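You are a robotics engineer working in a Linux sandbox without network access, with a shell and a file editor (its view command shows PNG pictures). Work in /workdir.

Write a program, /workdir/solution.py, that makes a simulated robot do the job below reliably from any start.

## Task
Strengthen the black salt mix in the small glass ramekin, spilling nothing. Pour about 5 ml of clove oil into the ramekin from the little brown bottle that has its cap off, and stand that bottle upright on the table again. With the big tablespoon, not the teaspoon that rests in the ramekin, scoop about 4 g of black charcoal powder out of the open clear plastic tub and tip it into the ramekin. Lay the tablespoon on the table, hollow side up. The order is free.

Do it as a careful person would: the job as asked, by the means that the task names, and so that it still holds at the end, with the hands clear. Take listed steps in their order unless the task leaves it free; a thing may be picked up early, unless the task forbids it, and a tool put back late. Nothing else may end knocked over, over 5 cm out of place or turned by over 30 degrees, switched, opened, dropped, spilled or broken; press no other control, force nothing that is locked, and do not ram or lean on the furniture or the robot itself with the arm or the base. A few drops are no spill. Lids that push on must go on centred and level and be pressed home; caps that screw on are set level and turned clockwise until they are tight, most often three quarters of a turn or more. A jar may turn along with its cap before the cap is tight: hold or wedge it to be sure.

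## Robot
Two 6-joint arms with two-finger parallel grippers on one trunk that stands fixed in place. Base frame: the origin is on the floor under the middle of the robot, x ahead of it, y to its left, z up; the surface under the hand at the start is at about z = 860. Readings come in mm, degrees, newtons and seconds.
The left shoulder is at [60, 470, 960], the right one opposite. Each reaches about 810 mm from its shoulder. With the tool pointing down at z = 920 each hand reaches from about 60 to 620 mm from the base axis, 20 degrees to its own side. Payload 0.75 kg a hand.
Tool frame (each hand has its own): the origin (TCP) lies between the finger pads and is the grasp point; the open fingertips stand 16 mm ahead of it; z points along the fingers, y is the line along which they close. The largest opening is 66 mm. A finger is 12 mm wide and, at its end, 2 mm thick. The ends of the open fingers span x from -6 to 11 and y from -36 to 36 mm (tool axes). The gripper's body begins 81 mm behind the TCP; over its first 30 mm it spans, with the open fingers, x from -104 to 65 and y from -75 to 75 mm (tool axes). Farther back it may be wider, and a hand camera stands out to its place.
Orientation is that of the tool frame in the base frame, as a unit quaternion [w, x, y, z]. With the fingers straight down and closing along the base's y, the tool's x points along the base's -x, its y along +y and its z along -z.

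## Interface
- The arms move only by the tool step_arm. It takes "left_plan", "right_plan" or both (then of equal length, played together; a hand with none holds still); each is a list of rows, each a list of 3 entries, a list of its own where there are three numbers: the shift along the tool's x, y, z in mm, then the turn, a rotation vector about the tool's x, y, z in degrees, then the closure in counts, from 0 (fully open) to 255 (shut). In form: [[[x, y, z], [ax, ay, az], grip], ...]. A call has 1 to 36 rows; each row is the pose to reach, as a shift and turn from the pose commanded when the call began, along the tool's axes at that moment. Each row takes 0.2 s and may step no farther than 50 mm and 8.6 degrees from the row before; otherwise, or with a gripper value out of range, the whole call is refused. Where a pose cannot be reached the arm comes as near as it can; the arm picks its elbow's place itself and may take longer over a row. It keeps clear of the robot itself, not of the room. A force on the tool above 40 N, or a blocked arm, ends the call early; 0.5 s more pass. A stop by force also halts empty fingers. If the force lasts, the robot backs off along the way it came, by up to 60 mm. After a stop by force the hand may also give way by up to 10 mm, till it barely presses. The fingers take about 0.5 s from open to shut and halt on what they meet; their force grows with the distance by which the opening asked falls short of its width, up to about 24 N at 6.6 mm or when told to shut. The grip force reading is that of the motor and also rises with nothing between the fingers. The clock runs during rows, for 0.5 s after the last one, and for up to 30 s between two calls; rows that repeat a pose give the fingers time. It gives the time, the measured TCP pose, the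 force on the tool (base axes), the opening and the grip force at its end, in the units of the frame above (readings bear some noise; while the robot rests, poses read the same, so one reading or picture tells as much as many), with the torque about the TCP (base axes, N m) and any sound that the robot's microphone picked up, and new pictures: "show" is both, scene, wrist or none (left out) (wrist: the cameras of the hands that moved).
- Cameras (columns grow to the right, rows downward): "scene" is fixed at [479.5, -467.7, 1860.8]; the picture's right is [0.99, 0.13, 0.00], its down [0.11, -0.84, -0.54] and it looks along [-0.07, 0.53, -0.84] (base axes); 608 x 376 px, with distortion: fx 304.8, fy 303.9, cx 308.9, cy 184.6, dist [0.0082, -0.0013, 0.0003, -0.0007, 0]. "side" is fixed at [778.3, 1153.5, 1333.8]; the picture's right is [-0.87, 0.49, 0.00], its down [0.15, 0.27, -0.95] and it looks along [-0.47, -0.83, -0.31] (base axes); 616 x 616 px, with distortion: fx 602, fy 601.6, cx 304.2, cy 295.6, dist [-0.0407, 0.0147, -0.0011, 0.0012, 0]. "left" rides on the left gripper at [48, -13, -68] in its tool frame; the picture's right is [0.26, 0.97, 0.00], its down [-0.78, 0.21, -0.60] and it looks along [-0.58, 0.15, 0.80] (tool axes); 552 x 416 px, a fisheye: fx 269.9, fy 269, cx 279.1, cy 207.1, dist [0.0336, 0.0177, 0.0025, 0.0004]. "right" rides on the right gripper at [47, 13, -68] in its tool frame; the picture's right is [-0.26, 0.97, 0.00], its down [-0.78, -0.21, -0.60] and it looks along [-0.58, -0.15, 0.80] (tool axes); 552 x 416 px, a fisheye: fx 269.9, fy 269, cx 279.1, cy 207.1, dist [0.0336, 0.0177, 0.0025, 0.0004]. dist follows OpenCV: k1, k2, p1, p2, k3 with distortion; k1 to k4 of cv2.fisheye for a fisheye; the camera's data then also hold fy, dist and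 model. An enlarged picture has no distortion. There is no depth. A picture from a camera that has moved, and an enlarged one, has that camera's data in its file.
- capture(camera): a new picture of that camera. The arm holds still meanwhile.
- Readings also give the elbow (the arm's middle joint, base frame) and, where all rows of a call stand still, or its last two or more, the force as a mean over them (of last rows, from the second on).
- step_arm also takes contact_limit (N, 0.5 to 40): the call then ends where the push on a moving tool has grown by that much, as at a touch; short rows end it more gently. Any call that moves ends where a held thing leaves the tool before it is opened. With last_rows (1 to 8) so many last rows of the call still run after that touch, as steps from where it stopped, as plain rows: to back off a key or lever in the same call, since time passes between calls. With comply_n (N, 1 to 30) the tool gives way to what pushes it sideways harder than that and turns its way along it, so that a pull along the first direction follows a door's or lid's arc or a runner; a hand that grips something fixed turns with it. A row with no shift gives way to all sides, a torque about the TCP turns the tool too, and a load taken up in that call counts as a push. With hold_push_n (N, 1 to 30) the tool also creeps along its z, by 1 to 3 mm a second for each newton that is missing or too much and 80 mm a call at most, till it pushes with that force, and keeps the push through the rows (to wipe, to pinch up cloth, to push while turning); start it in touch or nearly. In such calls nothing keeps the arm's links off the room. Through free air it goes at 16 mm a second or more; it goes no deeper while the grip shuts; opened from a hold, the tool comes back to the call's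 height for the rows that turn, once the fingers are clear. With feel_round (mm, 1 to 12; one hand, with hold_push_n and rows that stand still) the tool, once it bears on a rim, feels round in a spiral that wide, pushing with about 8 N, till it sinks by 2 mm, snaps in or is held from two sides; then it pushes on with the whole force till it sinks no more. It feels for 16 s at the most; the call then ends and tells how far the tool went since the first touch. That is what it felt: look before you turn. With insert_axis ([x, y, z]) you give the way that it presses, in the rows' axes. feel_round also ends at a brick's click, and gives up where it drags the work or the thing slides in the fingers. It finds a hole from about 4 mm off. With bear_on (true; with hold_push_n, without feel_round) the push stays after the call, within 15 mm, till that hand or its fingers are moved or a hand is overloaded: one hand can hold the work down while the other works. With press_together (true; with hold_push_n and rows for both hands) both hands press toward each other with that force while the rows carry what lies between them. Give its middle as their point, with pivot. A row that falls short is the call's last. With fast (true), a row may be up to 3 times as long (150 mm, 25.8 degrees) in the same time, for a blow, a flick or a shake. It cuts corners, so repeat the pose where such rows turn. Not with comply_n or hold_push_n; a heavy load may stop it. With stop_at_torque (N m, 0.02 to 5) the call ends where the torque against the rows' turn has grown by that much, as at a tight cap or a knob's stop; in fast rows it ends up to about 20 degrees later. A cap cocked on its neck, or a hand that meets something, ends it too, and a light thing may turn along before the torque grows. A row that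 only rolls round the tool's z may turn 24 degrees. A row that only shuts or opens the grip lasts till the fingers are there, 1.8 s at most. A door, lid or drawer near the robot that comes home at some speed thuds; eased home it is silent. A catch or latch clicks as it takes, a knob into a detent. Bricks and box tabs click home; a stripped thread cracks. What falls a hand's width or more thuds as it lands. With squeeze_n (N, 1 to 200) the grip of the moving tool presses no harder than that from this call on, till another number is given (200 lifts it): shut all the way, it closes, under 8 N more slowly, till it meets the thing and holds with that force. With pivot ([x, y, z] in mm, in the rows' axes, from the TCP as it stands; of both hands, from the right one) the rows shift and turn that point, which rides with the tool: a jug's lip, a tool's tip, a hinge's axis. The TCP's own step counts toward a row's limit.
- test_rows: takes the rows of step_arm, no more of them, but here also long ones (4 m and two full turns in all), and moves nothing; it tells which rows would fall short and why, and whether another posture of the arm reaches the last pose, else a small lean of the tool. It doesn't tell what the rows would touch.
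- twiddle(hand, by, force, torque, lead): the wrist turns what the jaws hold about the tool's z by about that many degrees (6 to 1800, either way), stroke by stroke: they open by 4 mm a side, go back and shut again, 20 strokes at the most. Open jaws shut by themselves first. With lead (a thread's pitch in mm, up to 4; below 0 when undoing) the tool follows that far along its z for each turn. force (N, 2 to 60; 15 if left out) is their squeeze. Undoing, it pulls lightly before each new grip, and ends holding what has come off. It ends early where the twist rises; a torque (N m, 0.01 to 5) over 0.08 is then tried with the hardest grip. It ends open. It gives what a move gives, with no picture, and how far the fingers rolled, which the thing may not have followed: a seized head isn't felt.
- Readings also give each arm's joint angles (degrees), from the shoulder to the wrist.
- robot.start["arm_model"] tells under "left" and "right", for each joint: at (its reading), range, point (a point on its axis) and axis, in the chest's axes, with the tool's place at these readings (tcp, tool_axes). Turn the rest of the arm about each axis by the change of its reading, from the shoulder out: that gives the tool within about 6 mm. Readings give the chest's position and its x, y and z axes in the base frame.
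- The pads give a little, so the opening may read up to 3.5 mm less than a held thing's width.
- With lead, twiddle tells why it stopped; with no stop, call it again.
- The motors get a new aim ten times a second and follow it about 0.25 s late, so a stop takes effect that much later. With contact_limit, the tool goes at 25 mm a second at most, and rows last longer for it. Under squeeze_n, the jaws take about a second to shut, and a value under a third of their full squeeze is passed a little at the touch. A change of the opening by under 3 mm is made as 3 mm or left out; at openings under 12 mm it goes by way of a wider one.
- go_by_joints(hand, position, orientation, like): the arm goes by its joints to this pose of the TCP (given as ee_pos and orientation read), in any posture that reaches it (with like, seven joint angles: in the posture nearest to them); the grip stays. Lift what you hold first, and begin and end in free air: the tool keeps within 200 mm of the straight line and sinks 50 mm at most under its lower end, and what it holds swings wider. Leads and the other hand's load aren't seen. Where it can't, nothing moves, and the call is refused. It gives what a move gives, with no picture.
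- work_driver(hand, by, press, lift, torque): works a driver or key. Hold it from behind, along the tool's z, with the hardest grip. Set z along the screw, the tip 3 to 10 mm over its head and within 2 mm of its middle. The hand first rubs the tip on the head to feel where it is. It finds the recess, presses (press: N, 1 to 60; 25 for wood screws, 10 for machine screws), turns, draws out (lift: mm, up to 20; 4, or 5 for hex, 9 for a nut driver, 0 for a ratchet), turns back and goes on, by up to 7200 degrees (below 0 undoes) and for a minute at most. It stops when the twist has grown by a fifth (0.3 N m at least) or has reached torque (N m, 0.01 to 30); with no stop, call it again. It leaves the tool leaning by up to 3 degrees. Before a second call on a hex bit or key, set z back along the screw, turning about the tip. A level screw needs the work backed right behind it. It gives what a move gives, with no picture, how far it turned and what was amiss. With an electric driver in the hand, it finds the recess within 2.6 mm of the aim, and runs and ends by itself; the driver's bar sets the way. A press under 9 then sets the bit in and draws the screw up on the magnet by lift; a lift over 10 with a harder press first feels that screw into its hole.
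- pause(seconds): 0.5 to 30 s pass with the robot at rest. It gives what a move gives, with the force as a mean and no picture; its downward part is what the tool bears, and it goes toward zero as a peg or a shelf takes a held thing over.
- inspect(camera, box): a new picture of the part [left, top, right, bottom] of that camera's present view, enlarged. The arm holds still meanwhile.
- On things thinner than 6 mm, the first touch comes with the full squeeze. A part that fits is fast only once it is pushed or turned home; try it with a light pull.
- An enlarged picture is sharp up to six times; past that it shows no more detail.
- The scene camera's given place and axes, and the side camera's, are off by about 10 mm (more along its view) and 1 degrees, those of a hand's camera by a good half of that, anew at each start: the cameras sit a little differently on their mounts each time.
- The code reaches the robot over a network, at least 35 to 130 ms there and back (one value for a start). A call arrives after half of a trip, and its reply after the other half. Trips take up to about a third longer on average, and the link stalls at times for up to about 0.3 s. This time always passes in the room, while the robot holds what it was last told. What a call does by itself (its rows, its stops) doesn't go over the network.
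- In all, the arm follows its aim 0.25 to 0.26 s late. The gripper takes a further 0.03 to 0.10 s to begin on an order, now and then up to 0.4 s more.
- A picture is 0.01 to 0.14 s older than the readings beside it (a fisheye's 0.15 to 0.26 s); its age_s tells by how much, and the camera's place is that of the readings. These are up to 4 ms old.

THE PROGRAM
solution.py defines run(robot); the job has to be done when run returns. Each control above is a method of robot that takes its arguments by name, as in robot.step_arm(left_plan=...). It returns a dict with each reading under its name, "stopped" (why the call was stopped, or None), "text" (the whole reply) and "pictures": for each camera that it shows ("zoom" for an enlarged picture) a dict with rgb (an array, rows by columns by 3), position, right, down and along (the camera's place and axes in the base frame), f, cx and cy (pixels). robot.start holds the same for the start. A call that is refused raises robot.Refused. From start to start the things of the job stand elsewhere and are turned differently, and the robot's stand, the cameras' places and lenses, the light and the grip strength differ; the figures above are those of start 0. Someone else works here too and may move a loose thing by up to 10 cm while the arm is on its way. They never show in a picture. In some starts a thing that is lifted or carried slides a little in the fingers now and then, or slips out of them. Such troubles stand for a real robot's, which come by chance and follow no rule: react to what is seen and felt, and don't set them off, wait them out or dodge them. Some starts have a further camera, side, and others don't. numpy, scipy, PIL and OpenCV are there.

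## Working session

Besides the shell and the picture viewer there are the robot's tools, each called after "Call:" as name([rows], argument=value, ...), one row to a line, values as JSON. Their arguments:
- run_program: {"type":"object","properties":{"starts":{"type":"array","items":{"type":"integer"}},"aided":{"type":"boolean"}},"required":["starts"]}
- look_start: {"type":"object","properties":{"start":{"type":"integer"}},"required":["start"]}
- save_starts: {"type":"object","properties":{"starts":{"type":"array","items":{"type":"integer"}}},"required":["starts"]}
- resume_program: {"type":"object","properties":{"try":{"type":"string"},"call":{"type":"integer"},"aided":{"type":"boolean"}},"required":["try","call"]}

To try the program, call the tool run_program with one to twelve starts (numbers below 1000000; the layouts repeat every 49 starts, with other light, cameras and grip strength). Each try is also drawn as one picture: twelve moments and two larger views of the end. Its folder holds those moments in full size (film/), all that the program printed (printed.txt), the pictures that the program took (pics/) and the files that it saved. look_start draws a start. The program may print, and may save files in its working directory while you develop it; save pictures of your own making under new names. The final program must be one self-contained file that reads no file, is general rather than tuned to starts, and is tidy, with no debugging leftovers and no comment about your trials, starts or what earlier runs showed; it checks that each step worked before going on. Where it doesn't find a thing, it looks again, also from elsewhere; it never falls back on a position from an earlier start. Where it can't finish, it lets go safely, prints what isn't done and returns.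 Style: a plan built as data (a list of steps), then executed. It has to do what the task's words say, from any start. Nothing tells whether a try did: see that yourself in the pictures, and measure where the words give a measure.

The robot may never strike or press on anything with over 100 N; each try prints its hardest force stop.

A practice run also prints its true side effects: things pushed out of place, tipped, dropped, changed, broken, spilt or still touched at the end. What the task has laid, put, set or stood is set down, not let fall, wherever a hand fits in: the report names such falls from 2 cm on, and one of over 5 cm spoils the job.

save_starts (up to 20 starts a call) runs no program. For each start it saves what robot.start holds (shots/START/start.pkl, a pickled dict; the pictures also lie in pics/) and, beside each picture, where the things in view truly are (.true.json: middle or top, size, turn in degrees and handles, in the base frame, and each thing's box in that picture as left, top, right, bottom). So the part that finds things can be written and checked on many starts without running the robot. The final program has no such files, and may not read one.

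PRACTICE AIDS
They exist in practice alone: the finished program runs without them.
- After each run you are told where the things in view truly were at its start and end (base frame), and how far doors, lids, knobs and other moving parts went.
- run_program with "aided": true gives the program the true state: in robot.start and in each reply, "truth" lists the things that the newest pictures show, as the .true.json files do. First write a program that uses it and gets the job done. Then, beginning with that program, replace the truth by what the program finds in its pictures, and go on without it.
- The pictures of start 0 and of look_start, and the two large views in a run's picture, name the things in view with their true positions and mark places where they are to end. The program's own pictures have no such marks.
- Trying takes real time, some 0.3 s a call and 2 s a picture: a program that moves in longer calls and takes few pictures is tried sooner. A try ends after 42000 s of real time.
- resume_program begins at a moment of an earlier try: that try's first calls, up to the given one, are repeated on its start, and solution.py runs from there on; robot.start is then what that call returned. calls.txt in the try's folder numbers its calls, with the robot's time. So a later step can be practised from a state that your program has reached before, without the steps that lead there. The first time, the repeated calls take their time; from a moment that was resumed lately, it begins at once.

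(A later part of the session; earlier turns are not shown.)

```bash
cd /workdir; ls runs/029_start70 | grep -v '^f[0-9]'; ls runs/029_start70/film runs/029_start70/pics | head -40; ls runs/029_start70/pics | wc -l; cat runs/029_start70/printed.txt; cat src/g_moves.py
```

```text
calls.txt
end.jpg
film
film.png
fits.pkl
log.pkl
out.txt
pics
printed.txt
solution.py
w01.jpg
w01.pkl
w02.jpg
w02.pkl
w03.jpg
w03.pkl
runs/029_start70/film:
00_0s.png
01_22s.png
02_45s.png
03_70s.png
04_97s.png
05_124s.png
06_148s.png
07_190s.png
08_223s.png
09_280s.png
10_336s.png
11_398s.png

runs/029_start70/pics:
000_left.json
000_left.png
000_right.json
000_right.png
000_scene.json
000_scene.png
000_side.json
000_side.png
005_scene.json
005_scene.png
006_zoom.json
006_zoom.png
007_zoom.json
007_zoom.png
010_right.json
010_right.png
013_right.json
013_right.png
017_right.json
017_right.png
021_right.json
021_right.png
024_right.json
024_right.png
028_right.json
320
Could not take the open bottle: the bottle has slid down in the fingers
Done, with about 4.5 g of charcoal.


# ---------------------------------------------------------------- the poses of the job

LIP = np.array([7.7, 0.0, BOTTLE_HEIGHT])
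BOTTLE_GRIP_HEIGHT, BOTTLE_NECK = 20.0, 54.0
POUR_TILT = 93.7

HANDLE_GRIP = -30.0
PINCH = np.array([9.4, 0.0, 6.7])
SPOON_KEEL = np.array([(x, 0, top - depth) for x, _, top, depth in SPOON_PROFILE])
HANDLE_LINE = np.linspace((-75, 0, 0.5), (5, 0, 14.2), 81)
SLANT, CARRY_PITCH = -10.0, 25.0
TUB_MOUTH, SCATTER = 41.5, 18.0

# Where powder may fall, each spot with a cost; in the ramekin it belongs on the salt beside the teaspoon.
TUB_SPOTS = [(0.0, (0, 0, 0))]
SALT_SPOTS = [(cost, (x, side * y, 0)) for cost, x, y in ((0.0, 13, 17), (0.0, 7, 21), (0.4, 0, 23)) for side in (-1, 1)]
SALT_SPOTS += [(2.0, (-14, 0, 0))]

# Angles between the fingers and a spoon taken from the table, each with a cost: the smaller, the less of its handle they hold.
FIRST_SLANTS = {54: 0.0, 42: 0.1, 33: 0.3, 25: 0.7, 19: 1.8, 13: 3.5, 7: 6.0}


def backed(tool, distance):
    return tool @ pose(None, [0, 0, -distance])


def held_over(name, axes, point, spot, height):
    """A carried thing with one of its points plumb over a spot and its lowest part at a height."""
    place = pose(axes, spot - axes @ point)
    return shifted(place, (height - lowest(place, BALLS[name])) * UP)


def from_behind(tool):
    return [backed(tool, distance) for distance in (65, 40, 20, 0)]


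def bottle_grip(place, heading, pitch):
    return pose(tool_axes(heading, pitch), place[:3, 3] + BOTTLE_GRIP_HEIGHT * UP)


def bottle_grasps(place):
    return [(how[1] / 16, how, from_behind(bottle_grip(place, *how))) for how in itertools.product(range(0, 360, 3), (40, 48, 56, 64))]


def tilt_of(place):
    return np.degrees(np.arccos(min(place[2, 2], 1.0)))


def pouring(teaspoon, heading, side, twist, lift, tilt):
    """The bottle tilted towards a heading, so that the oil falls between the teaspoon and the ramekin's wall."""
    axes = spin(2, heading) @ spin(1, tilt) @ spin(2, twist)
    spot = apply(teaspoon, [2, side * 24, 0]) - 3 * level(heading)
    return held_over("bottle", axes, spin(2, -twist) @ LIP, spot, RAMEKIN_HEIGHT + lift)


def pours(teaspoon, grip):
    """Ways to pour, all with the hand above the lip."""
    return [(how[3] / 12 + abs(how[2]) / 300 + how[1] * level(how[0]) @ teaspoon[:3, 1] / 4, how,
             [pouring(teaspoon, *how, tilt) @ grip for tilt in (0, 30, 55, 75, 90, 102)])
            for how in itertools.product(range(0, 360, 10), (-1, 1), (-55, -28, 0, 28, 55), (9, 18, 30))]


def handle_grip(pitch):
    """The tool in the axes of the lying spoon, its fingertips just over the table on both sides of the handle."""
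    axes = tool_axes(0, pitch)
    return pose(axes, [HANDLE_GRIP, 0, 0.5] - axes @ [7 if pitch < 90 else -3, 0, 16])


def middle_grip(slant):
    """The tool in the spoon's axes, with the handle well inside the fingers' width."""
    axes = tool_axes(0, slant)
    return pose(axes, [-52, 0, 4.4] - axes @ [1, 0, 9.5])


def slant_of(grip):
    return angle(-grip[2, 2], grip[0, 2])


def pinch_of(grip):
    """The point of the handle that the fingers bear on."""
    return HANDLE_LINE[np.argmin(np.linalg.norm(HANDLE_LINE - apply(grip, PINCH), axis=1))]


def swung(grip, slant):
    """The grip after the spoon has swung between the fingers until they are at this angle to it."""
    return turned_about(grip, [0, slant - slant_of(grip), 0], pinch_of(grip))


def propped(grip, slant, rise):
    """The tool at this angle to a spoon whose bowl rests on the table and whose handle is raised by some degrees."""
    lifted = turned_about(np.eye(4), [0, rise, 0], SPOON_BOWL)
    return shifted(lifted, -apply(lifted, SPOON_KEEL)[:, 2].min() * UP) @ swung(grip, slant)


def straightening(pitch, slant, rise):
    """The tool as it lifts the handle, so that the loosely held spoon swings nearer into line with the fingers."""
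    return [propped(handle_grip(pitch), pitch + share * (slant - pitch), share * rise) for share in np.linspace(0, 1, 7)[1:]]


def from_above(tool):
    return [shifted(tool, height * UP) for height in (45, 20, 0)]


def spoon_grasps(place, slant=None):
    """Ways to take the spoon from the table and bring it to a slant, or else to lift it as it lies."""
    hows = [(pitch, min(pitch, slant or pitch), rise) for pitch in range(42, 139, 12) for rise in ((15, 27, 40) if slant else (0,))]
    ways = [from_above(handle_grip(how[0])) + straightening(*how) for how in hows]
    return [(abs(how[0] - (slant or 78)) / 100 + how[2] / 100, how, place @ np.array(way + [shifted(way[-1], TRAVEL_HEIGHT * UP)]))
            for how, way in zip(hows, ways)]


def laying(grip, pitch):
    """The tool as it sets the bowl on the table and lowers the handle."""
    slant = slant_of(grip)
    swing = max(pitch - slant, 0)
    tools = [propped(grip, slant + share * swing, (1 - share) * min(swing, 40)) for share in np.linspace(0, 1, 5)]
    return from_above(tools[0]) + tools[1:]


def dipped(tub, heading, out, height, least=CARRY_PITCH, margin=5.0):
    """The spoon with its tip that far out from the tub's middle, as flat as the near rim lets it lie."""
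    run, rise = out + TUB_MOUTH, TUB_HEIGHT - height
    far = np.hypot(run, rise)
    below = SPOON_TIP[2] - np.interp(SPOON_TIP[0] - far, SPOON_KEEL[:, 0], SPOON_KEEL[:, 2])
    axes = spin(2, heading) @ spin(1, max(angle(rise, run) + angle(below + margin, far), least))
    return pose(axes, tub[:3, 3] + out * level(heading) + height * UP - axes @ SPOON_TIP)


def leaning(tub, heading, height=18):
    """The spoon as it stands in the tub by itself."""
    return dipped(tub, heading, 32, height, margin=0)


def tub_grasps(place):
    return [((slant - SLANT) / 30, slant, from_above(place @ middle_grip(slant))) for slant in (SLANT, 10, 35, 60, 85)]


def scooping(tub, heading, bite):
    """The spoon from over the tub down into the powder, by the bite on to the far wall, up along it and out."""
    floor, entry = 8 + max(8 - bite, 0), 33 - max(bite, 8)
    stops = [(22, 115), (16, 88, 36), (entry - 10, 58, 44), (entry - 14, 36), (entry, floor), (33, floor),
             (33, floor + 14), (31, 48), (28, 68), (25, 90), (22, 115)]
    return [dipped(tub, heading, *stop) for stop in stops]


def scoops(tub, grip):
    return [((27 - bite) / 12, (heading, bite), [place @ grip for place in scooping(tub, heading, bite)])
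            for heading in range(-150, 151, 6) for bite in (9, 15, 21, 27)]


def resting(tub, heading, height):
    return scooping(tub, heading, 0)[:6:-1] + [leaning(tub, heading, height)]


def rests(tub, grip):
    """Ways to stand the spoon in the tub so that it can be taken again for a scoop."""
    return [(cost / 2 + height / 30, (heading, height), [place @ grip for place in resting(tub, heading, height)] + tools[5::-1])
            for cost, (heading, _), tools in scoops(tub, middle_grip(SLANT)) for height in (17, 26)]


def tipping(vessel, rim, heading, pitch, roll, lift, spot):
    """The spoon turned step by step until its load has slid off over a spot in a vessel."""
    edge = SPOON_TIP + [-abs(roll) / 8, -roll / 11, abs(roll) / 35]
    return [held_over("spoon", spin(2, heading) @ spin(1, CARRY_PITCH + share * (pitch - CARRY_PITCH)) @ spin(0, share * roll),
                      edge, apply(vessel, spot), rim + lift) for share in np.linspace(0, 1, 7)]


def tips(vessel, rim, spots, grip):
    """Ways to tip the spoon over one of the (cost, spot) choices; the powder scatters along the spoon, and must miss the rim."""
    ends = [(pitch, side * roll) for pitch, roll in ((25, 125), (45, 115), (65, 105)) for side in (-1, 1)] + [(100, 0)]
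    ways = []
    for heading, (pitch, roll), lift in itertools.product(range(-150, 151, 10), ends, (8, 18)):
        tools = np.array(tipping(vessel, rim, heading, pitch, roll, lift, np.zeros(3))) @ grip
        for cost, spot in spots:
            aside = vessel[:3, :3] @ spot
            if max(np.linalg.norm(aside + along * level(heading)) for along in (-SCATTER, SCATTER)) < 33:
                ways.append((cost + lift / 12 + pitch / 80, (heading, pitch, roll, lift, spot), pose(None, aside) @ tools))
    return ways
```

```bash
cd /workdir; cat src/i_job.py src/z_run.py
```

```text
# ---------------------------------------------------------------- the job

GRASP_WIDTHS = {"bottle": (18.0, 30.0), "spoon": (6.0, 14.0)}
EMPTY_WIDTH = 0.8
HELD_POINTS = {"bottle": (0, 0, BOTTLE_GRIP_HEIGHT), "spoon": (-52, 0, 4)}
LOOSE, FIRM = 1.5, 200
HANDY = 2.0
CHARCOAL = 4.0
BITE_PER_GRAM = 3.7


class Job:
    """The steps of the job, and how far it has got."""

    def __init__(self, robot):
        self.robot, link = robot, Link(robot)
        self.arms = [Arm(link, side) for side in ("right", "left")]
        self.space = Workspace(self.arms)
        self.eyes = Eyes(robot, self.space)
        self.places, self.homes, self.taken = self.space.places, {}, set()
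        self.arm, self.held, self.grip, self.width, self.secure = None, None, None, 0.0, False
        self.watched, self.scooper, self.searches = None, None, Counter()
        self.poured, self.tipped, self.spoonful = False, 0.0, 0.0
        self.digs, self.empty_bite, self.spoon_is_full = 0, 6.0, False

    # ------------------------------------------------------------ how things stand

    def unknown(self):
        return [name for name in THINGS if name not in self.places and name != self.held]

    def sought(self):
        return [name for name in self.unknown() if self.searches[name] < 2]

    def is_down(self, name):
        """Whether a thing is on the table, and was set down there rather than dropped."""
        return name in self.places and name not in self.taken

    def slack(self):
        """By how many grams the charcoal may be off; it grows with each dig, so that digging comes to an end."""
        return np.clip(0.1 * self.digs, 0.55, 1.2)

    def lacks_charcoal(self):
        return self.tipped < CHARCOAL - self.slack()

    def excess(self):
        return self.tipped + self.spoonful - CHARCOAL

    def wants_spoon(self):
        return self.lacks_charcoal() or not self.is_down("spoon")

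    def held_pose(self):
        return self.arm.pose @ inverse(self.grip)

    # ------------------------------------------------------------ parts of steps

    def set_grip(self, place):
        self.grip, self.width = inverse(place) @ self.arm.pose, self.arm.reading("width")
        self.arm.load = carried(self.held, inverse(self.grip))

    def forget_grip(self):
        self.arm.load, self.held, self.secure = (), None, False
        self.spoonful, self.spoon_is_full = 0.0, False

    def has_hold(self):
        return self.arm.reading("width") > EMPTY_WIDTH

    def spoon_on_edge(self):
        """Whether the handle has rolled over, so that the fingers hold it by its flat faces."""
        return self.arm.reading("width") < 4

    def check_grip(self):
        if not self.has_hold():
            raise Trouble(f"the {self.held} is not between the fingers")

    def see_grip(self, guesses, spread, enough):
        """Notes the place near one of the guesses at which the pictures show the held thing; false if there is none."""
        name, expected = self.held, self.held_pose()
        views = self.eyes.close_ups(name, expected)
        fits = [(agreement(views, name, expected) + (0.025 if len(views) > 1 else 0.1), expected)]
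        for rank, guess in enumerate(guesses if views else ()):
            place, _ = fit_shape(views, SHAPES[name], guess, spread, self.arm.pose, (14, 5, 2.5))
            fits.append((agreement(views, name, place) - 0.018 * rank, place))
            if fits[-1][0] > enough:
                break
        support, place = max(fits, key=lambda fit: fit[0])
        if support > SOME_SUPPORT:
            self.set_grip(place)
        return support > SOME_SUPPORT

    def measure_bottle(self):
        """Sees how the bottle sits in the fingers; a narrower opening tells that it hangs by its neck."""
        self.check_grip()
        if self.arm.reading("width") < self.width - 4:
            self.set_grip(self.held_pose() @ pose(None, (self.grip[2, 3] - BOTTLE_NECK) * UP))
        self.see_grip([self.held_pose() @ pose(None, -slide * UP) for slide in (0, 9, 18)], [0, 0, 0, 2, 1, 2], 1.0)
        if self.secure and self.grip[2, 3] > BOTTLE_GRIP_HEIGHT + 9:
            self.secure = False
            raise Trouble("the bottle has slid down in the fingers")

    def measure_spoon(self):
        """Sees how the spoon sits in the fingers; one that has swung out of sight is left to hang down."""
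        self.check_grip()
        if self.spoon_on_edge():
            if self.width > 4:
                self.width = self.arm.reading("width")
                raise Trouble("the spoon has rolled over in the fingers")
            return
        tool = self.arm.pose
        guesses = [tool @ inverse(swung(self.grip, slant_of(self.grip) + swing)) for swing in (0, -12, 12, -24, 24)]
        if not self.see_grip(guesses, [1, 6, 1, 3, 1, 3], ENOUGH_SUPPORT) and abs(self.arm.reading("width") - self.width) > 0.6:
            self.set_grip(tool @ inverse(swung(self.grip, -45)))
            self.spoonful, self.secure = 0.0, False
            self.arm.open_to(0, squeeze_n=LOOSE)
            raise Trouble("the spoon has swung round in the fingers")

    def seize(self, arm, name, place):
        opening, (low, high) = arm.reading("width"), GRASP_WIDTHS[name]
        arm.open_to(0, squeeze_n=FIRM)
        arm.open_to(0)
        if not low < arm.reading("width") < high:
            arm.open_to(opening)
            raise Trouble(f"the fingers have no proper hold of the {name}")
        self.arm, self.held = arm, name
        self.homes.setdefault(name, placed(*place[:2, 3], heading_of(place[:3, 0])))
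        self.taken.add(name)
        del self.places[name]
        aside = apply(inverse(arm.pose) @ place, HELD_POINTS[name])[1]
        self.set_grip(shifted(place, -aside * arm.pose[:3, 1]))

    def release(self, place, width):
        self.arm.open_to(width, squeeze_n=FIRM)
        self.places[self.held] = place
        if on_table(place):
            self.taken.remove(self.held)
        self.forget_grip()

    def rise(self, arm):
        """Lifts a hand to travel height: straight up, or slanting towards the shoulder where the arm is too short for that."""
        lift = gap(raised(arm, arm.pose), arm.pose)[0]
        inward = level(heading_of(arm.kin.shoulder - arm.pose[:3, 3]))
        for slant in (0, 0.2, 0.5, 1.0, -0.3) if lift > 3 else ():
            top = shifted(arm.pose, lift * (UP + slant * inward))
            if arm.room(arm.follow(top, arm.joints)) > 0:
                arm.move(top, step=12)
                return arm.rest()

    def watch(self, rows, target, heading):
        """Brings the empty hand's camera to where it sees a manoeuvre from the side, a little ahead and above."""
        arm = self.space.other(self.arm)
        angles = [(abs(np.cos(np.radians(sight - heading)) + 0.35) / 2 + k / 6, sight, dip)
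                  for sight in range(0, 360, 20) for k, dip in enumerate((42, 52, 32, 22))]
        for goal in itertools.islice(self.space.viewpoints(arm, target, angles, rows, rows[-1]), 8):
            if np.abs(goal - arm.joints).max() < 4:
                return
            way = self.space.route(arm, goal)
            if way:
                arm.play(way)
                return arm.rest()

    def search(self, names):
        self.eyes.search(names)
        if {"tub", "ramekin"} & set(names) and not self.spoonful:
            self.scooper = None

    def approach(self, arm, name, options, touch=(), lean=180.0, watch=None):
        """Takes a hand over the start of the best manoeuvre, until all things are seen to have stayed; returns its terms.

        With watch, the other hand looks on at that height over the named thing.
        """
        for _ in range(4):
            if not watch or name != self.watched:
                self.eyes.go(self.space.other(arm), PARK)
            self.watched, before = None, dict(self.places)
            how, way, rows = self.space.manoeuvre(arm, options(), touch, lean)
            arm.play(way)
            arm.rest()
            if np.abs(arm.joints - rows[0]).max() > 15:
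                continue
            if watch:
                self.watch(rows, apply(self.places[name], watch * UP), how[0])
            gone = self.eyes.missing(name)
            if gone:
                self.search(gone)
            elif max(gap(before[thing], self.places[thing])[0] for thing in before) < 10:
                self.watched = name
                return how
        raise Trouble("the things do not stay where they are seen")

    def confirm(self, name):
        """A last look from near by."""
        before = self.places[name]
        if self.eyes.stayed(name) is False or gap(before, self.places[name])[0] > 10:
            raise Trouble(f"the {name} is not where it should be")

    def weigh(self):
        """The grams in the spoon, or None; the other hand comes round if no camera sees into the bowl."""
        spoon, cameras = self.held_pose(), [self.eyes.scene, self.space.other(self.arm)]
        bowl = apply(spoon, SPOON_BOWL)
        grams = grams_on(spoon, self.eyes.zooms(bowl, 55, cameras))
        if grams is not None:
            return grams
        self.watched = None
        self.watch(self.arm.joints[None], bowl, heading_of(spoon[:3, 0]))
        return grams_on(spoon, self.eyes.zooms(bowl, 55, cameras))

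    def tip_over(self, vessel, frame, rim, spots):
        """Tips the spoon over a vessel, at a spot given in the frame of a named thing; returns the grams that stay in it."""
        arm = self.arm
        how = self.approach(arm, vessel, lambda: tips(self.places[frame], rim, spots, self.grip), lean=12, watch=rim + 25)
        self.measure_spoon()
        arm.ease(tipping(self.places[frame], rim, *how)[0] @ self.grip)
        self.confirm(vessel)
        tools = [place @ self.grip for place in tipping(self.places[frame], rim, *how)]
        arm.move(*tools, step=6, degrees=3.5)
        arm.rest()
        arm.move(*tools[-2::-1], step=12, degrees=7)
        self.rise(arm)
        left = self.weigh() or 0.0
        self.spoon_is_full = False
        return min(left, self.spoonful) if left > TRACE else 0.0

    def least_cost(self, arm, grip, options):
        """The cost of the best of some manoeuvres with the spoon."""
        bulk = dict(load=carried("spoon", inverse(grip)), touch=("tub", "table"), other_rows=parked(self.space.other(arm)))
        return next(self.space.choose(arm, options, **bulk), [20])[0]

    def spoon_arm(self):
        """The arm that scoops and tips most easily, if possible one that has the spoon on its side."""
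        def cost(arm):
            grip = middle_grip(SLANT)
            ways = scoops(self.places["tub"], grip), tips(self.places["teaspoon"], RAMEKIN_HEIGHT, SALT_SPOTS, grip)
            far = np.linalg.norm(self.places.get("spoon", self.homes.get("spoon"))[:3, 3] - arm.kin.shoulder)
            return sum(self.least_cost(arm, grip, options) for options in ways) + far / 300

        self.scooper = self.scooper or min(self.arms, key=cost)
        return self.scooper

    def first_slant(self):
        """The safest hold with which the scooping hand can still stand the spoon in the tub."""
        def cost(slant):
            grip = swung(handle_grip(54), slant + 4)
            return FIRST_SLANTS[slant] + self.least_cost(self.spoon_arm(), grip, rests(self.places["tub"], grip))

        return min(FIRST_SLANTS, key=cost)

    def can_stand_spoon(self):
        return self.arm is self.spoon_arm() and self.least_cost(self.arm, self.grip, rests(self.places["tub"], self.grip)) < 20

    def spoon_places(self):
        """Vacant places for the spoon, each with a cost that grows with the change from where it lay."""
        home = self.homes["spoon"]
        places = [home] + [placed(*where) for where in itertools.product(range(280, 620, 40), range(-480, 481, 40), range(0, 360, 20))]
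        return [(sum(gap(place, home)) / 200, place) for place in places
                if self.space.vacancy("spoon", place) > (15 if place is home else 35)]

    def nearest_arm(self, name):
        return min(self.arms, key=lambda arm: np.linalg.norm(self.places[name][:3, 3] - arm.kin.shoulder))

    def lift_from_tub(self, arm, slant):
        """Takes the spoon that stands in the tub between the open fingers."""
        for _ in range(2):
            if self.eyes.stayed("spoon") is False:
                raise Trouble("the spoon does not stand in the tub")
            arm.ease(self.places["spoon"] @ middle_grip(slant))
        place = self.places["spoon"]
        self.seize(arm, "spoon", place)
        self.secure = slant == SLANT
        arm.move(*[stop @ self.grip for stop in scooping(self.places["tub"], heading_of(place[:3, 0]), 6)[3::-1]], step=7, degrees=3)
        self.rise(arm)
        self.measure_spoon()

    # ------------------------------------------------------------ steps

    def survey(self):
        self.eyes.survey()

    def find_things(self):
        names = self.sought()
        try:
            self.search(names)
        finally:
            self.searches.update(name for name in names if name not in self.places)

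    def take_bottle(self):
        arm = self.nearest_arm("bottle")
        arm.open_to(56)
        heading, pitch = self.approach(arm, "bottle", lambda: bottle_grasps(self.places["bottle"]), ("bottle", "table"))
        arm.ease(from_behind(bottle_grip(self.places["bottle"], heading, pitch))[0])
        self.confirm("bottle")
        arm.ease(bottle_grip(self.places["bottle"], heading, pitch))
        self.seize(arm, "bottle", placed(*self.places["bottle"][:2, 3], heading))
        self.secure = True
        self.rise(arm)
        self.measure_bottle()

    def pour(self):
        """The bottle's tilt sets how much oil stays in it, so a second try adds only what the first one left out."""
        arm = self.arm
        how = self.approach(arm, "ramekin", lambda: pours(self.places["teaspoon"], self.grip), lean=40, watch=45)

        def tilt(*tilts, pace):
            arm.move(*[pouring(self.places["teaspoon"], *how, degrees) @ self.grip for degrees in tilts], step=15, degrees=pace)
            arm.rest()

        self.measure_bottle()
        try:
            tilt(0, 20, 40, 60, pace=4)
            self.measure_bottle()
            self.confirm("ramekin")
            tilt(68, 76, pace=2.5)
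            tilt(84, POUR_TILT, pace=0.7)
            self.robot.pause(seconds=3.0)
            self.measure_bottle()
            if tilt_of(self.held_pose()) < POUR_TILT - 2:
                raise Trouble("the bottle has not tilted far enough")
            self.poured = True
            tilt(80, 68, pace=3)
        finally:
            tilt(*[degrees for degrees in (68, 55, 40, 20) if degrees < tilt_of(self.held_pose())], 0, pace=4)
        self.rise(arm)

    def stand_bottle(self):
        arm, home = self.arm, self.homes["bottle"]
        self.measure_bottle()

        def options():
            spots = [shifted(home, far * level(way)) for far in (0, 20, 40, 70, 110) for way in range(0, 360, 45 if far else 360)]
            return [(gap(spot, home)[0] / 25 + abs(turned) / 60, place, from_behind(place @ self.grip)[::-1])
                    for spot in spots if self.space.vacancy("bottle", spot) > 15
                    for turned in range(-180, 180, 6) for place in [spot @ pose(spin(2, turned))]]

        place = self.approach(arm, None, options, ("table",), lean=40)
        self.measure_bottle()
        arm.ease(shifted(place @ self.grip, 20 * UP))
        self.measure_bottle()
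        arm.ease(shifted(place @ self.grip, -1.5 * UP))
        self.release(placed(*self.held_pose()[:2, 3]), 46)
        arm.move(from_behind(arm.pose)[0], step=10)
        self.rise(arm)
        self.confirm("bottle")

    def take_spoon(self):
        """Takes the spoon and lets it swing nearer into line with the fingers, unless it lies badly for that."""
        self.park()
        arm, slant, touch = self.spoon_arm(), self.first_slant(), ("spoon", "table")
        if next(self.space.choose(arm, spoon_grasps(self.places["spoon"], slant), touch=touch), [20])[0] > HANDY:
            arm, slant = self.nearest_arm("spoon"), None
        arm.open_to(32)
        pitch, slant, rise = self.approach(arm, "spoon", lambda: spoon_grasps(self.places["spoon"], slant), touch)
        arm.ease(from_above(self.places["spoon"] @ handle_grip(pitch))[0])
        self.confirm("spoon")
        place = self.places["spoon"]
        arm.ease(shifted(place @ handle_grip(pitch), -2.5 * UP))
        self.seize(arm, "spoon", place)
        if slant < pitch:
            arm.open_to(0, squeeze_n=LOOSE)
            arm.move(*[place @ tool for tool in straightening(pitch, slant, rise)], step=4, degrees=3)
            arm.rest()
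            arm.open_to(0, squeeze_n=FIRM)
            self.set_grip(arm.pose @ inverse(swung(self.grip, slant)))
        self.rise(arm)
        self.measure_spoon()

    def move_spoon(self):
        """Lays the spoon where the scooping hand can take it nearer into line with its fingers."""
        arm, ways = self.spoon_arm(), spoon_grasps(np.eye(4), self.first_slant())
        tools = next(tools for _, (pitch, slant, rise), tools in ways if pitch > 50 and slant + rise > 38)
        handy = self.space.choose(arm, [(cost, place, place @ tools) for cost, place in self.spoon_places()],
                                  load=(), touch=("spoon", "table"), other_rows=parked(self.space.other(arm)))
        self.lay_spoon([(cost, place) for cost, place, _ in itertools.islice(handy, 300)])

    def regrip_spoon(self):
        """Stands the spoon in the tub, where the fingers can get further round its handle than on the table."""
        arm = self.arm
        how = self.approach(arm, "tub", lambda: rests(self.places["tub"], self.grip), ("tub", "table"), watch=110)
        self.measure_spoon()
        tools = [place @ self.grip for place in resting(self.places["tub"], *how)]
        arm.move(*tools[:-1], step=7, degrees=3)
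        arm.ease(tools[-1])
        self.release(self.held_pose(), 30)
        self.lift_from_tub(arm, SLANT)

    def fetch_spoon(self):
        self.park()
        first, touch = self.spoon_arm(), ("spoon",)
        arm = first if next(self.space.choose(first, tub_grasps(self.places["spoon"]), touch=touch), None) else self.space.other(first)
        arm.open_to(40)
        slant = self.approach(arm, "spoon", lambda: tub_grasps(self.places["spoon"]), touch)
        arm.ease(from_above(self.places["spoon"] @ middle_grip(slant))[1])
        self.lift_from_tub(arm, slant)

    def scoop(self):
        arm = self.arm
        heading, most = self.approach(arm, "tub", lambda: scoops(self.places["tub"], self.grip), ("tub", "table"), 20, 128)
        self.measure_spoon()
        bite = self.empty_bite + BITE_PER_GRAM * (CHARCOAL - self.tipped)
        arm.move(*[place @ self.grip for place in scooping(self.places["tub"], heading, min(bite, most))], step=5, degrees=2.5)
        arm.rest()
        self.digs += 1
        self.measure_spoon()
        grams = self.weigh()
        if grams is None:
            raise Trouble("no camera sees into the spoon")
        self.spoonful, self.spoon_is_full = grams, bite > most and grams > 0.8
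        if bite < most or self.excess() > 0:
            self.empty_bite -= max(0.75 / self.digs, 0.35) * BITE_PER_GRAM * self.excess()
        if grams < TRACE:
            raise Trouble("the spoon has come up empty")

    def put_back(self):
        self.spoonful = self.tip_over("tub", "tub", TUB_HEIGHT, TUB_SPOTS)

    def tip(self):
        left = self.tip_over("ramekin", "teaspoon", RAMEKIN_HEIGHT, SALT_SPOTS)
        self.tipped, self.spoonful = self.tipped + self.spoonful - left, left
        if left:
            raise Trouble("some of it stays in the spoon")

    def lay_spoon(self, places=None):
        arm = self.arm
        self.measure_spoon()

        def options():
            ways = {pitch: np.array(laying(self.grip, pitch)) for pitch in (42, 54)}
            return [(cost + pitch / 40, (place, pitch), place @ tools) for cost, place in places or self.spoon_places()
                    if self.space.vacancy("spoon", place) > 15 for pitch, tools in ways.items()]

        place, pitch = self.approach(arm, None, options, ("table",))
        tools = [place @ tool for tool in laying(self.grip, pitch)]
        arm.ease(tools[2])
        arm.open_to(0, squeeze_n=2 * LOOSE)
        arm.move(*tools[3:], step=5)
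        arm.rest()
        self.release(place, 28)
        self.rise(arm)
        self.confirm("spoon")

    def recover(self):
        """After trouble: sees what is still held, lifts the hands and forgets the places of things that have gone."""
        self.watched = None
        if self.held and not self.has_hold():
            self.forget_grip()
        for arm in self.arms:
            arm.open_to(0 if len(arm.load) else max(arm.reading("width"), 30), squeeze_n=FIRM)
            self.rise(arm)
        self.park()
        for name in self.eyes.missing(None):
            del self.places[name]

    def park(self):
        for arm in self.arms:
            if not len(arm.load):
                self.eyes.go(arm, PARK)

    def finish(self):
        """Lowers what is still held until it touches, lets it go and draws the hands back."""
        if self.held:
            arm = self.arm
            with contextlib.suppress(Trouble):
                arm.move(shifted(arm.pose, -lowest(arm.pose, arm.hand(arm.load)) * UP), step=5, contact_limit=12)
            arm.open_to(46)
            self.forget_grip()
            self.rise(arm)
        self.park()


# ---------------------------------------------------------------- the plan

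Aim = namedtuple("Aim", "name reached failures tries")
SIGHT = Aim("finding all the things", lambda job: not job.unknown(), 6, 24)
OIL = Aim("pouring the clove oil", lambda job: job.poured, 6, 12)
STANDING = Aim("standing the bottle on the table", lambda job: job.is_down("bottle"), 4, 12)
SPOONFUL = Aim("scooping the charcoal", lambda job: job.excess() >= -job.slack(), 9, 36)
TIPPED = Aim("tipping the charcoal in", lambda job: not job.lacks_charcoal(), 4, 10)
LYING = Aim("laying the tablespoon on the table", lambda job: job.is_down("spoon"), 5, 12)

# The first step that is due is taken next, so after trouble the plan goes on from how things then stand.
Step = namedtuple("Step", "name action aim held needs due")
PLAN = [
    Step("look the table over", Job.survey, SIGHT, [None], [],
         lambda job: job.space.corners is None),
    Step("find the things", Job.find_things, SIGHT, [None, "bottle", "spoon"], [],
         lambda job: job.space.corners is not None and job.sought()),
    Step("take the open bottle", Job.take_bottle, OIL, [None], ["bottle", "ramekin"],
         lambda job: not job.poured or not job.is_down("bottle")),
    Step("pour the clove oil", Job.pour, OIL, ["bottle"], ["ramekin"],
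         lambda job: not job.poured and job.secure),
    Step("stand the bottle on the table", Job.stand_bottle, STANDING, ["bottle"], [],
         lambda job: True),
    Step("take the tablespoon", Job.take_spoon, SPOONFUL, [None], ["spoon", "tub", "ramekin"],
         lambda job: job.wants_spoon() and on_table(job.places["spoon"])),
    Step("take the tablespoon out of the tub", Job.fetch_spoon, SPOONFUL, [None], ["spoon", "tub", "ramekin"],
         lambda job: job.wants_spoon()),
    Step("lay the tablespoon down to take it afresh", Job.lay_spoon, LYING, ["spoon"], [],
         lambda job: job.spoon_on_edge()),
    Step("lay the tablespoon more handily", Job.move_spoon, SPOONFUL, ["spoon"], ["tub", "ramekin"],
         lambda job: job.lacks_charcoal() and not job.can_stand_spoon()),
    Step("get a better hold of the tablespoon", Job.regrip_spoon, SPOONFUL, ["spoon"], ["tub"],
         lambda job: job.lacks_charcoal() and not job.secure),
    Step("scoop the charcoal", Job.scoop, SPOONFUL, ["spoon"], ["tub"],
         lambda job: job.excess() < -job.slack() and not job.spoon_is_full),
    Step("put back too large a spoonful", Job.put_back, SPOONFUL, ["spoon"], ["tub"],
         lambda job: job.spoonful and job.excess() > job.slack()),
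    Step("tip the charcoal into the ramekin", Job.tip, TIPPED, ["spoon"], ["ramekin"],
         lambda job: job.spoonful),
    Step("lay the tablespoon on the table", Job.lay_spoon, LYING, ["spoon"], [],
         lambda job: True),
]


def attempt(job, name, action):
    try:
        action(job)
    except (Trouble, job.robot.Refused, LookupError, ValueError, cv2.error) as trouble:
        print(f"Could not {name}: {trouble}")
        return False
    return True


def run(robot):
    job, tries, failures = Job(robot), Counter(), Counter()

    def is_due(step):
        return (tries[step.aim] < step.aim.tries and failures[step.aim] < step.aim.failures
                and job.held in step.held and all(name in job.places for name in step.needs) and step.due(job))

    while step := next(filter(is_due, PLAN), None):
        tries[step.aim] += 1
        if not attempt(job, step.name, step.action):
            failures[step.aim] += 1
            attempt(job, "get clear", Job.recover)
    attempt(job, "clear the hands", Job.finish)
    undone = [aim.name for aim in (SIGHT, OIL, STANDING, SPOONFUL, TIPPED, LYING) if not aim.reached(job)]
    print("Not done: " + "; ".join(undone) if undone else f"Done, with about {job.tipped:.1f} g of charcoal.")
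```

View /workdir/runs/029_start70/film.png

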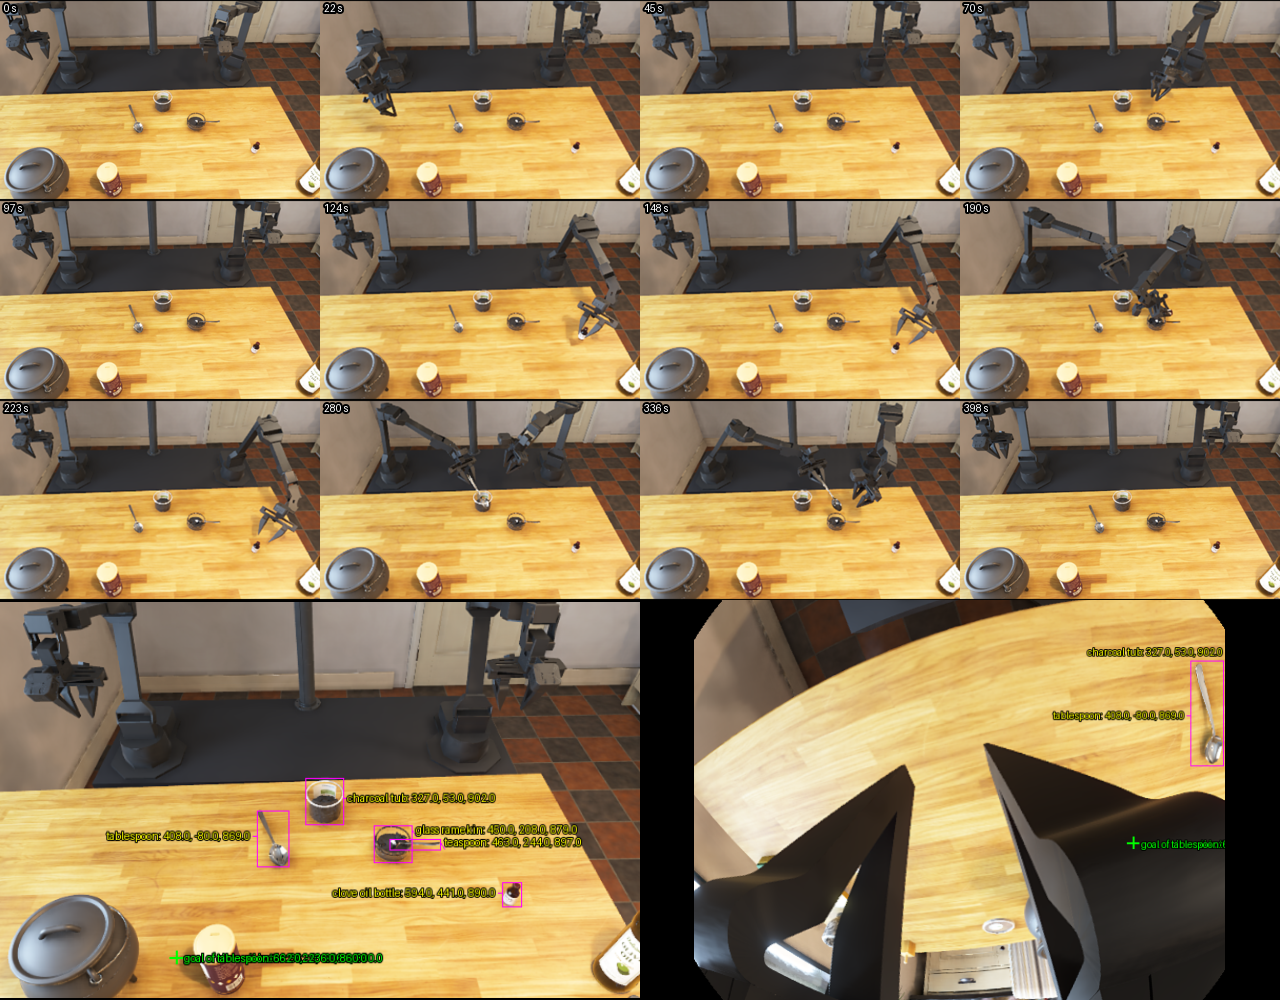

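```bash
cd /workdir; cat wrap2.py; ls runs/029_start70/pics | grep png | tail -60 | tr '\n' ' '; sed -n 150,172p runs/029_start70/calls.txt | cut -c1-160
```

```text
import sys; sys.path.insert(0,'/workdir')
import harness, lib
from lib import *
def run(robot):
    fin=Job.finish
    def finish(job):
        fin(job)
        t=apply(job.places['ramekin'],20*UP); arm=job.nearest_arm('ramekin'); o=job.space.other(arm)
        for goal in itertools.islice(job.space.viewpoints(arm,t,[(k,h,d) for h in range(0,360,30) for k,d in enumerate((88,75))],o.joints[None],o.joints),5):
            way=job.space.route(arm,goal)
            if way: arm.play(way); arm.rest(); break
        g=np.dstack(np.meshgrid(np.arange(-60,60,.375),np.arange(60,-60,-.375),18.)); ims=[]
        for v in job.eyes.zooms(t,75,[arm]):
            px,_=v.sees(apply(job.places['teaspoon'],g)); cv2.imwrite('end.jpg',(255*(cv2.remap(v.rgb,px[...,0].astype('f4'),px[...,1].astype('f4'),1)[...,::-1]/255.)**.6).astype('u1'))
        job.park()
    Job.finish=finish
    lib.run(harness.begin(robot))
252_zoom.png 253_zoom.png 254_zoom.png 255_zoom.png 256_zoom.png 257_zoom.png 258_zoom.png 263_zoom.png 264_right.png 265_zoom.png 268_zoom.png 269_right.png 270_zoom.png 277_zoom.png 278_right.png 279_zoom.png 284_zoom.png 285_zoom.png 286_zoom.png 287_zoom.png 288_zoom.png 289_zoom.png 290_right.png 291_zoom.png 296_zoom.png 297_right.png 298_zoom.png 299_zoom.png 300_zoom.png 303_zoom.png 304_zoom.png 305_zoom.png 306_zoom.png 307_zoom.png 308_zoom.png 309_right.png 310_zoom.png 315_zoom.png 316_right.png 317_zoom.png 318_zoom.png 319_zoom.png 327_zoom.png 328_zoom.png 329_zoom.png 330_zoom.png 331_zoom.png 332_right.png 335_zoom.png 336_zoom.png 337_zoom.png 345_zoom.png 346_zoom.png 347_right.png 352_zoom.png 353_zoom.png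 354_zoom.png 364_zoom.png 365_zoom.png 370_zoom.png 150 170.5 s inspect
151 170.6 s capture
152 175.3 s step_arm
153 176.1 s step_arm
154 176.2 s inspect
155 176.2 s capture
156 176.6 s inspect
157 176.8 s inspect
158 179.1 s step_arm
159 179.9 s step_arm
160 185.8 s step_arm
161 186.6 s step_arm
162 190.2 s pause
163 190.3 s capture
164 192.8 s step_arm
165 193.6 s step_arm
166 198.0 s step_arm
167 198.7 s step_arm
168 200.3 s step_arm
169 201.1 s step_arm
170 201.2 s inspect
171 201.2 s inspect
172 201.3 s capture
```

```bash
cd /workdir; cat mont.py; P=runs/029_start70/pics; python3 mont.py v/a.jpg 4 400 $P/327_zoom.png $P/328_zoom.png $P/329_zoom.png $P/330_zoom.png $P/331_zoom.png $P/335_zoom.png $P/336_zoom.png $P/337_zoom.png $P/345_zoom.png $P/352_zoom.png $P/353_zoom.png $P/370_zoom.png
```

```text
import sys, cv2, numpy as np
def mont(files, out, cols=3, w=None, labels=None):
    ims=[cv2.imread(f) if isinstance(f,str) else f for f in files]
    if w: ims=[cv2.resize(i,(w,int(i.shape[0]*w/i.shape[1])),interpolation=cv2.INTER_AREA if w<i.shape[1] else cv2.INTER_CUBIC) for i in ims]
    H=max(i.shape[0] for i in ims); W=max(i.shape[1] for i in ims)
    rows=(len(ims)+cols-1)//cols
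    o=np.zeros((rows*H,cols*W,3),np.uint8)
    for k,i in enumerate(ims):
        r,c=divmod(k,cols); o[r*H:r*H+i.shape[0],c*W:c*W+i.shape[1]]=i
        l=labels[k] if labels else (files[k][-24:] if isinstance(files[k],str) else str(k))
        cv2.putText(o,str(l),(c*W+3,r*H+14),0,0.45,(0,0,0),3);cv2.putText(o,str(l),(c*W+3,r*H+14),0,0.45,(0,255,255),1)
    cv2.imwrite(out,o)
if __name__=='__main__':
    mont(sys.argv[4:],sys.argv[1],int(sys.argv[2]),int(sys.argv[3]) or None)
```

View /workdir/v/a.jpg

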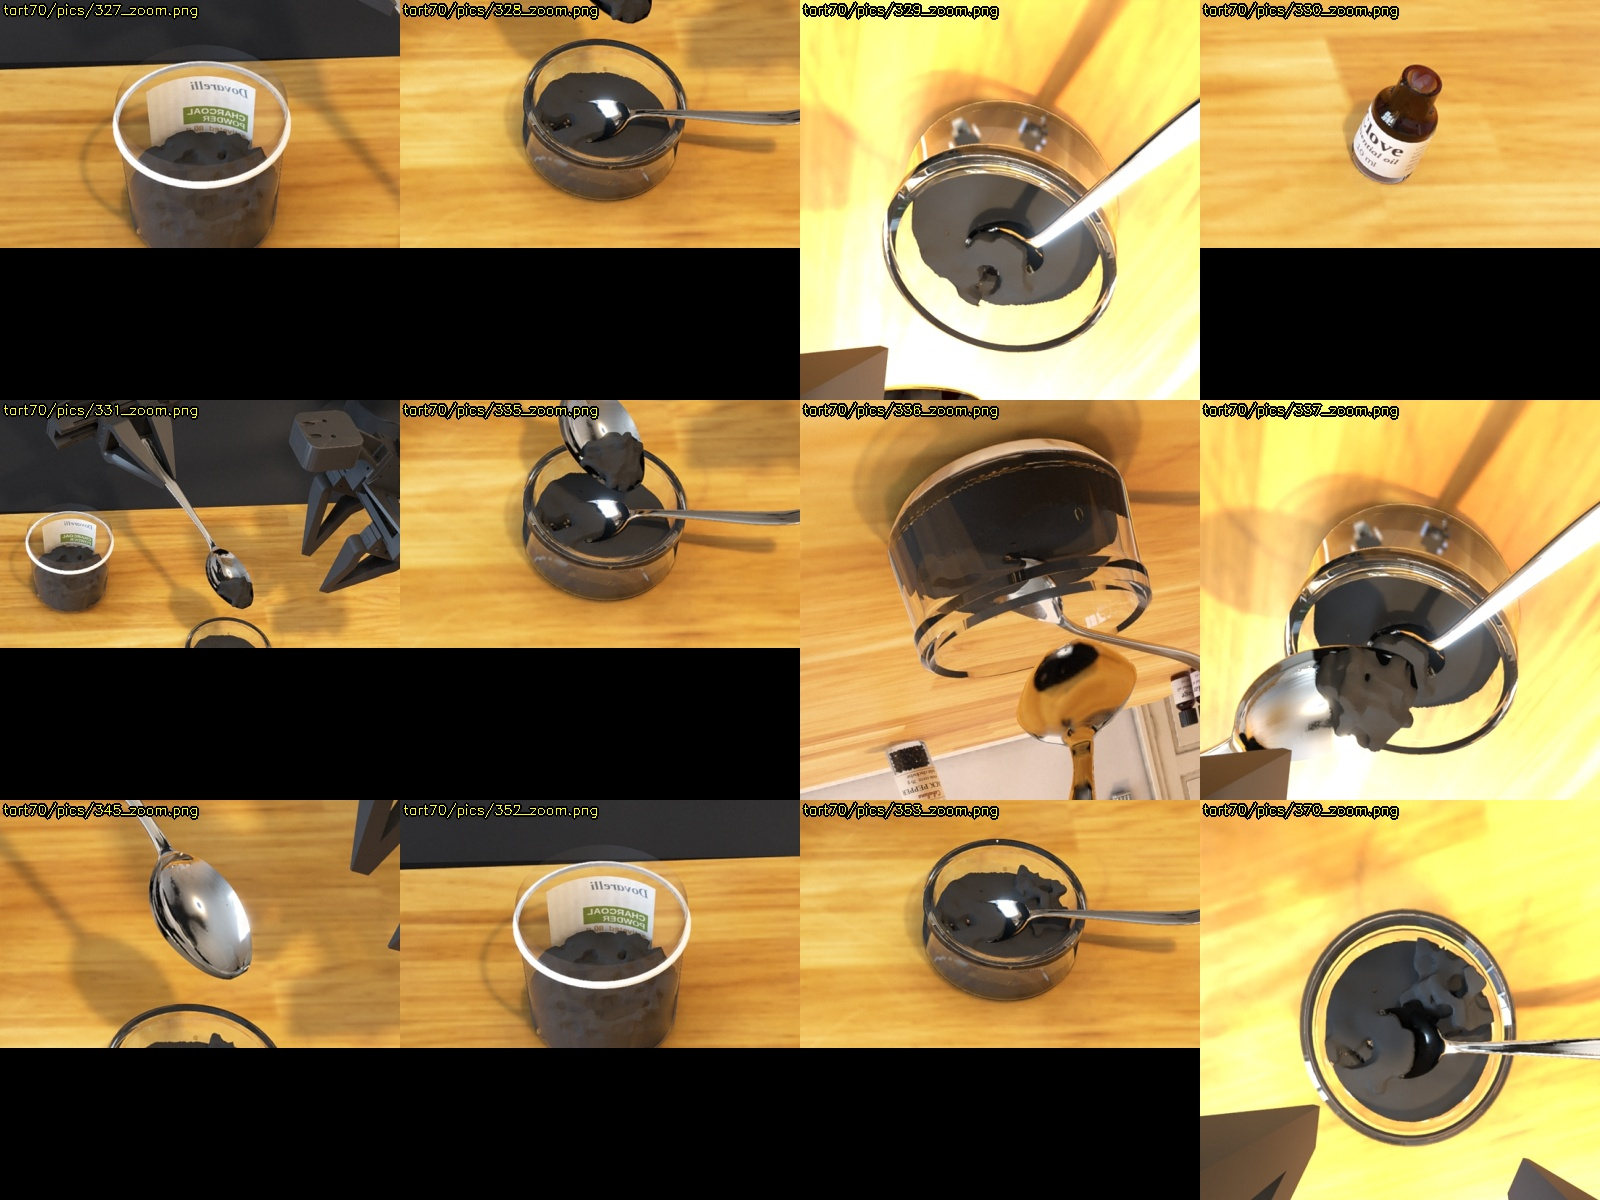

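```bash
cd /workdir; ls runs/029_start77/pics | grep png | tail -32 | tr '\n' ' '; grep -n "manoeuvre\|Could\|STEP\|weigh" runs/029_start77/out.txt | cut -c1-150; P=runs/029_start70/pics; python3 mont.py v/a.jpg 2 760 $P/328_zoom.png $P/353_zoom.png $P/345_zoom.png $P/352_zoom.png
```

```text
316_zoom.png 317_zoom.png 325_zoom.png 326_zoom.png 327_zoom.png 328_zoom.png 329_zoom.png 330_right.png 331_left.png 334_zoom.png 335_zoom.png 336_zoom.png 344_zoom.png 345_zoom.png 346_zoom.png 351_zoom.png 352_zoom.png 353_zoom.png 354_zoom.png 355_zoom.png 356_right.png 359_zoom.png 360_zoom.png 368_zoom.png 369_zoom.png 370_right.png 376_zoom.png 377_zoom.png 378_zoom.png 387_zoom.png 388_zoom.png 394_zoom.png 1:STEP look the table over call 0 t 0.0
4:STEP find the things call 59 t 88.0
14:STEP take the open bottle call 71 t 88.0
16:= manoeuvre (276, 40) call 72
31:STEP pour the clove oil call 91 t 122.4
32:= manoeuvre (280, 1, 28, 9) call 91
49:STEP stand the bottle on the table call 120 t 163.4
54:= manoeuvre array([[ -0.21,   0.98,   0.  , 588.61],       [ -0.98,  -0.21,   0.  , 346.06],       [  0.  ,   0.  ,   1.  , 860.  ],       [  0.  ,
71:STEP take the tablespoon call 144 t 187.6
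73:= manoeuvre (78, 78, 0) call 147
88:STEP lay the tablespoon more handily call 165 t 215.1
92:= manoeuvre (array([[  -0.77,   -0.64,    0.  ,  440.  ],       [   0.64,   -0.77,    0.  , -200.  ],       [   0.  ,    0.  ,    1.  ,  860.  ],  
101:STEP take the tablespoon call 181 t 234.4
103:= manoeuvre (54, 33, 15) call 184
113:Could not take the tablespoon: the spoon is not where it should be
114:STEP get clear call 195 t 251.9
124:STEP find the things call 205 t 262.6
128:STEP take the tablespoon call 212 t 262.6
130:= manoeuvre (54, 33, 15) call 213
148:STEP get a better hold of the tablespoon call 235 t 292.3
149:= manoeuvre (66, 17) call 235
169:STEP scoop the charcoal call 266 t 323.3
170:= manoeuvre (72, 27) call 266
181:   weigh 1 4.01 sl
182:STEP tip the charcoal into the ramekin call 285 t 342.1
183:= manoeuvre (50, 25, 125, 8, (7, 21, 0)) call 287
193:Could not tip the charcoal into the ramekin: the right arm cannot reach a pose on its way
194:STEP get clear call 303 t 362.7
201:STEP tip the charcoal into the ramekin call 312 t 371.6
202:= manoeuvre (40, 25, -125, 8, (7, 21, 0)) call 312
212:   weigh 2 0.05 s
213:STEP lay the tablespoon on the table call 333 t 399.1
217:= manoeuvre (array([[  -0.17,   -0.98,    0.  ,  440.  ],       [   0.98,   -0.17,    0.  , -200.  ],       [   0.  ,    0.  ,    1.  ,  860.  ], 
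228:STEP clear the hands call 352 t 427.3
```

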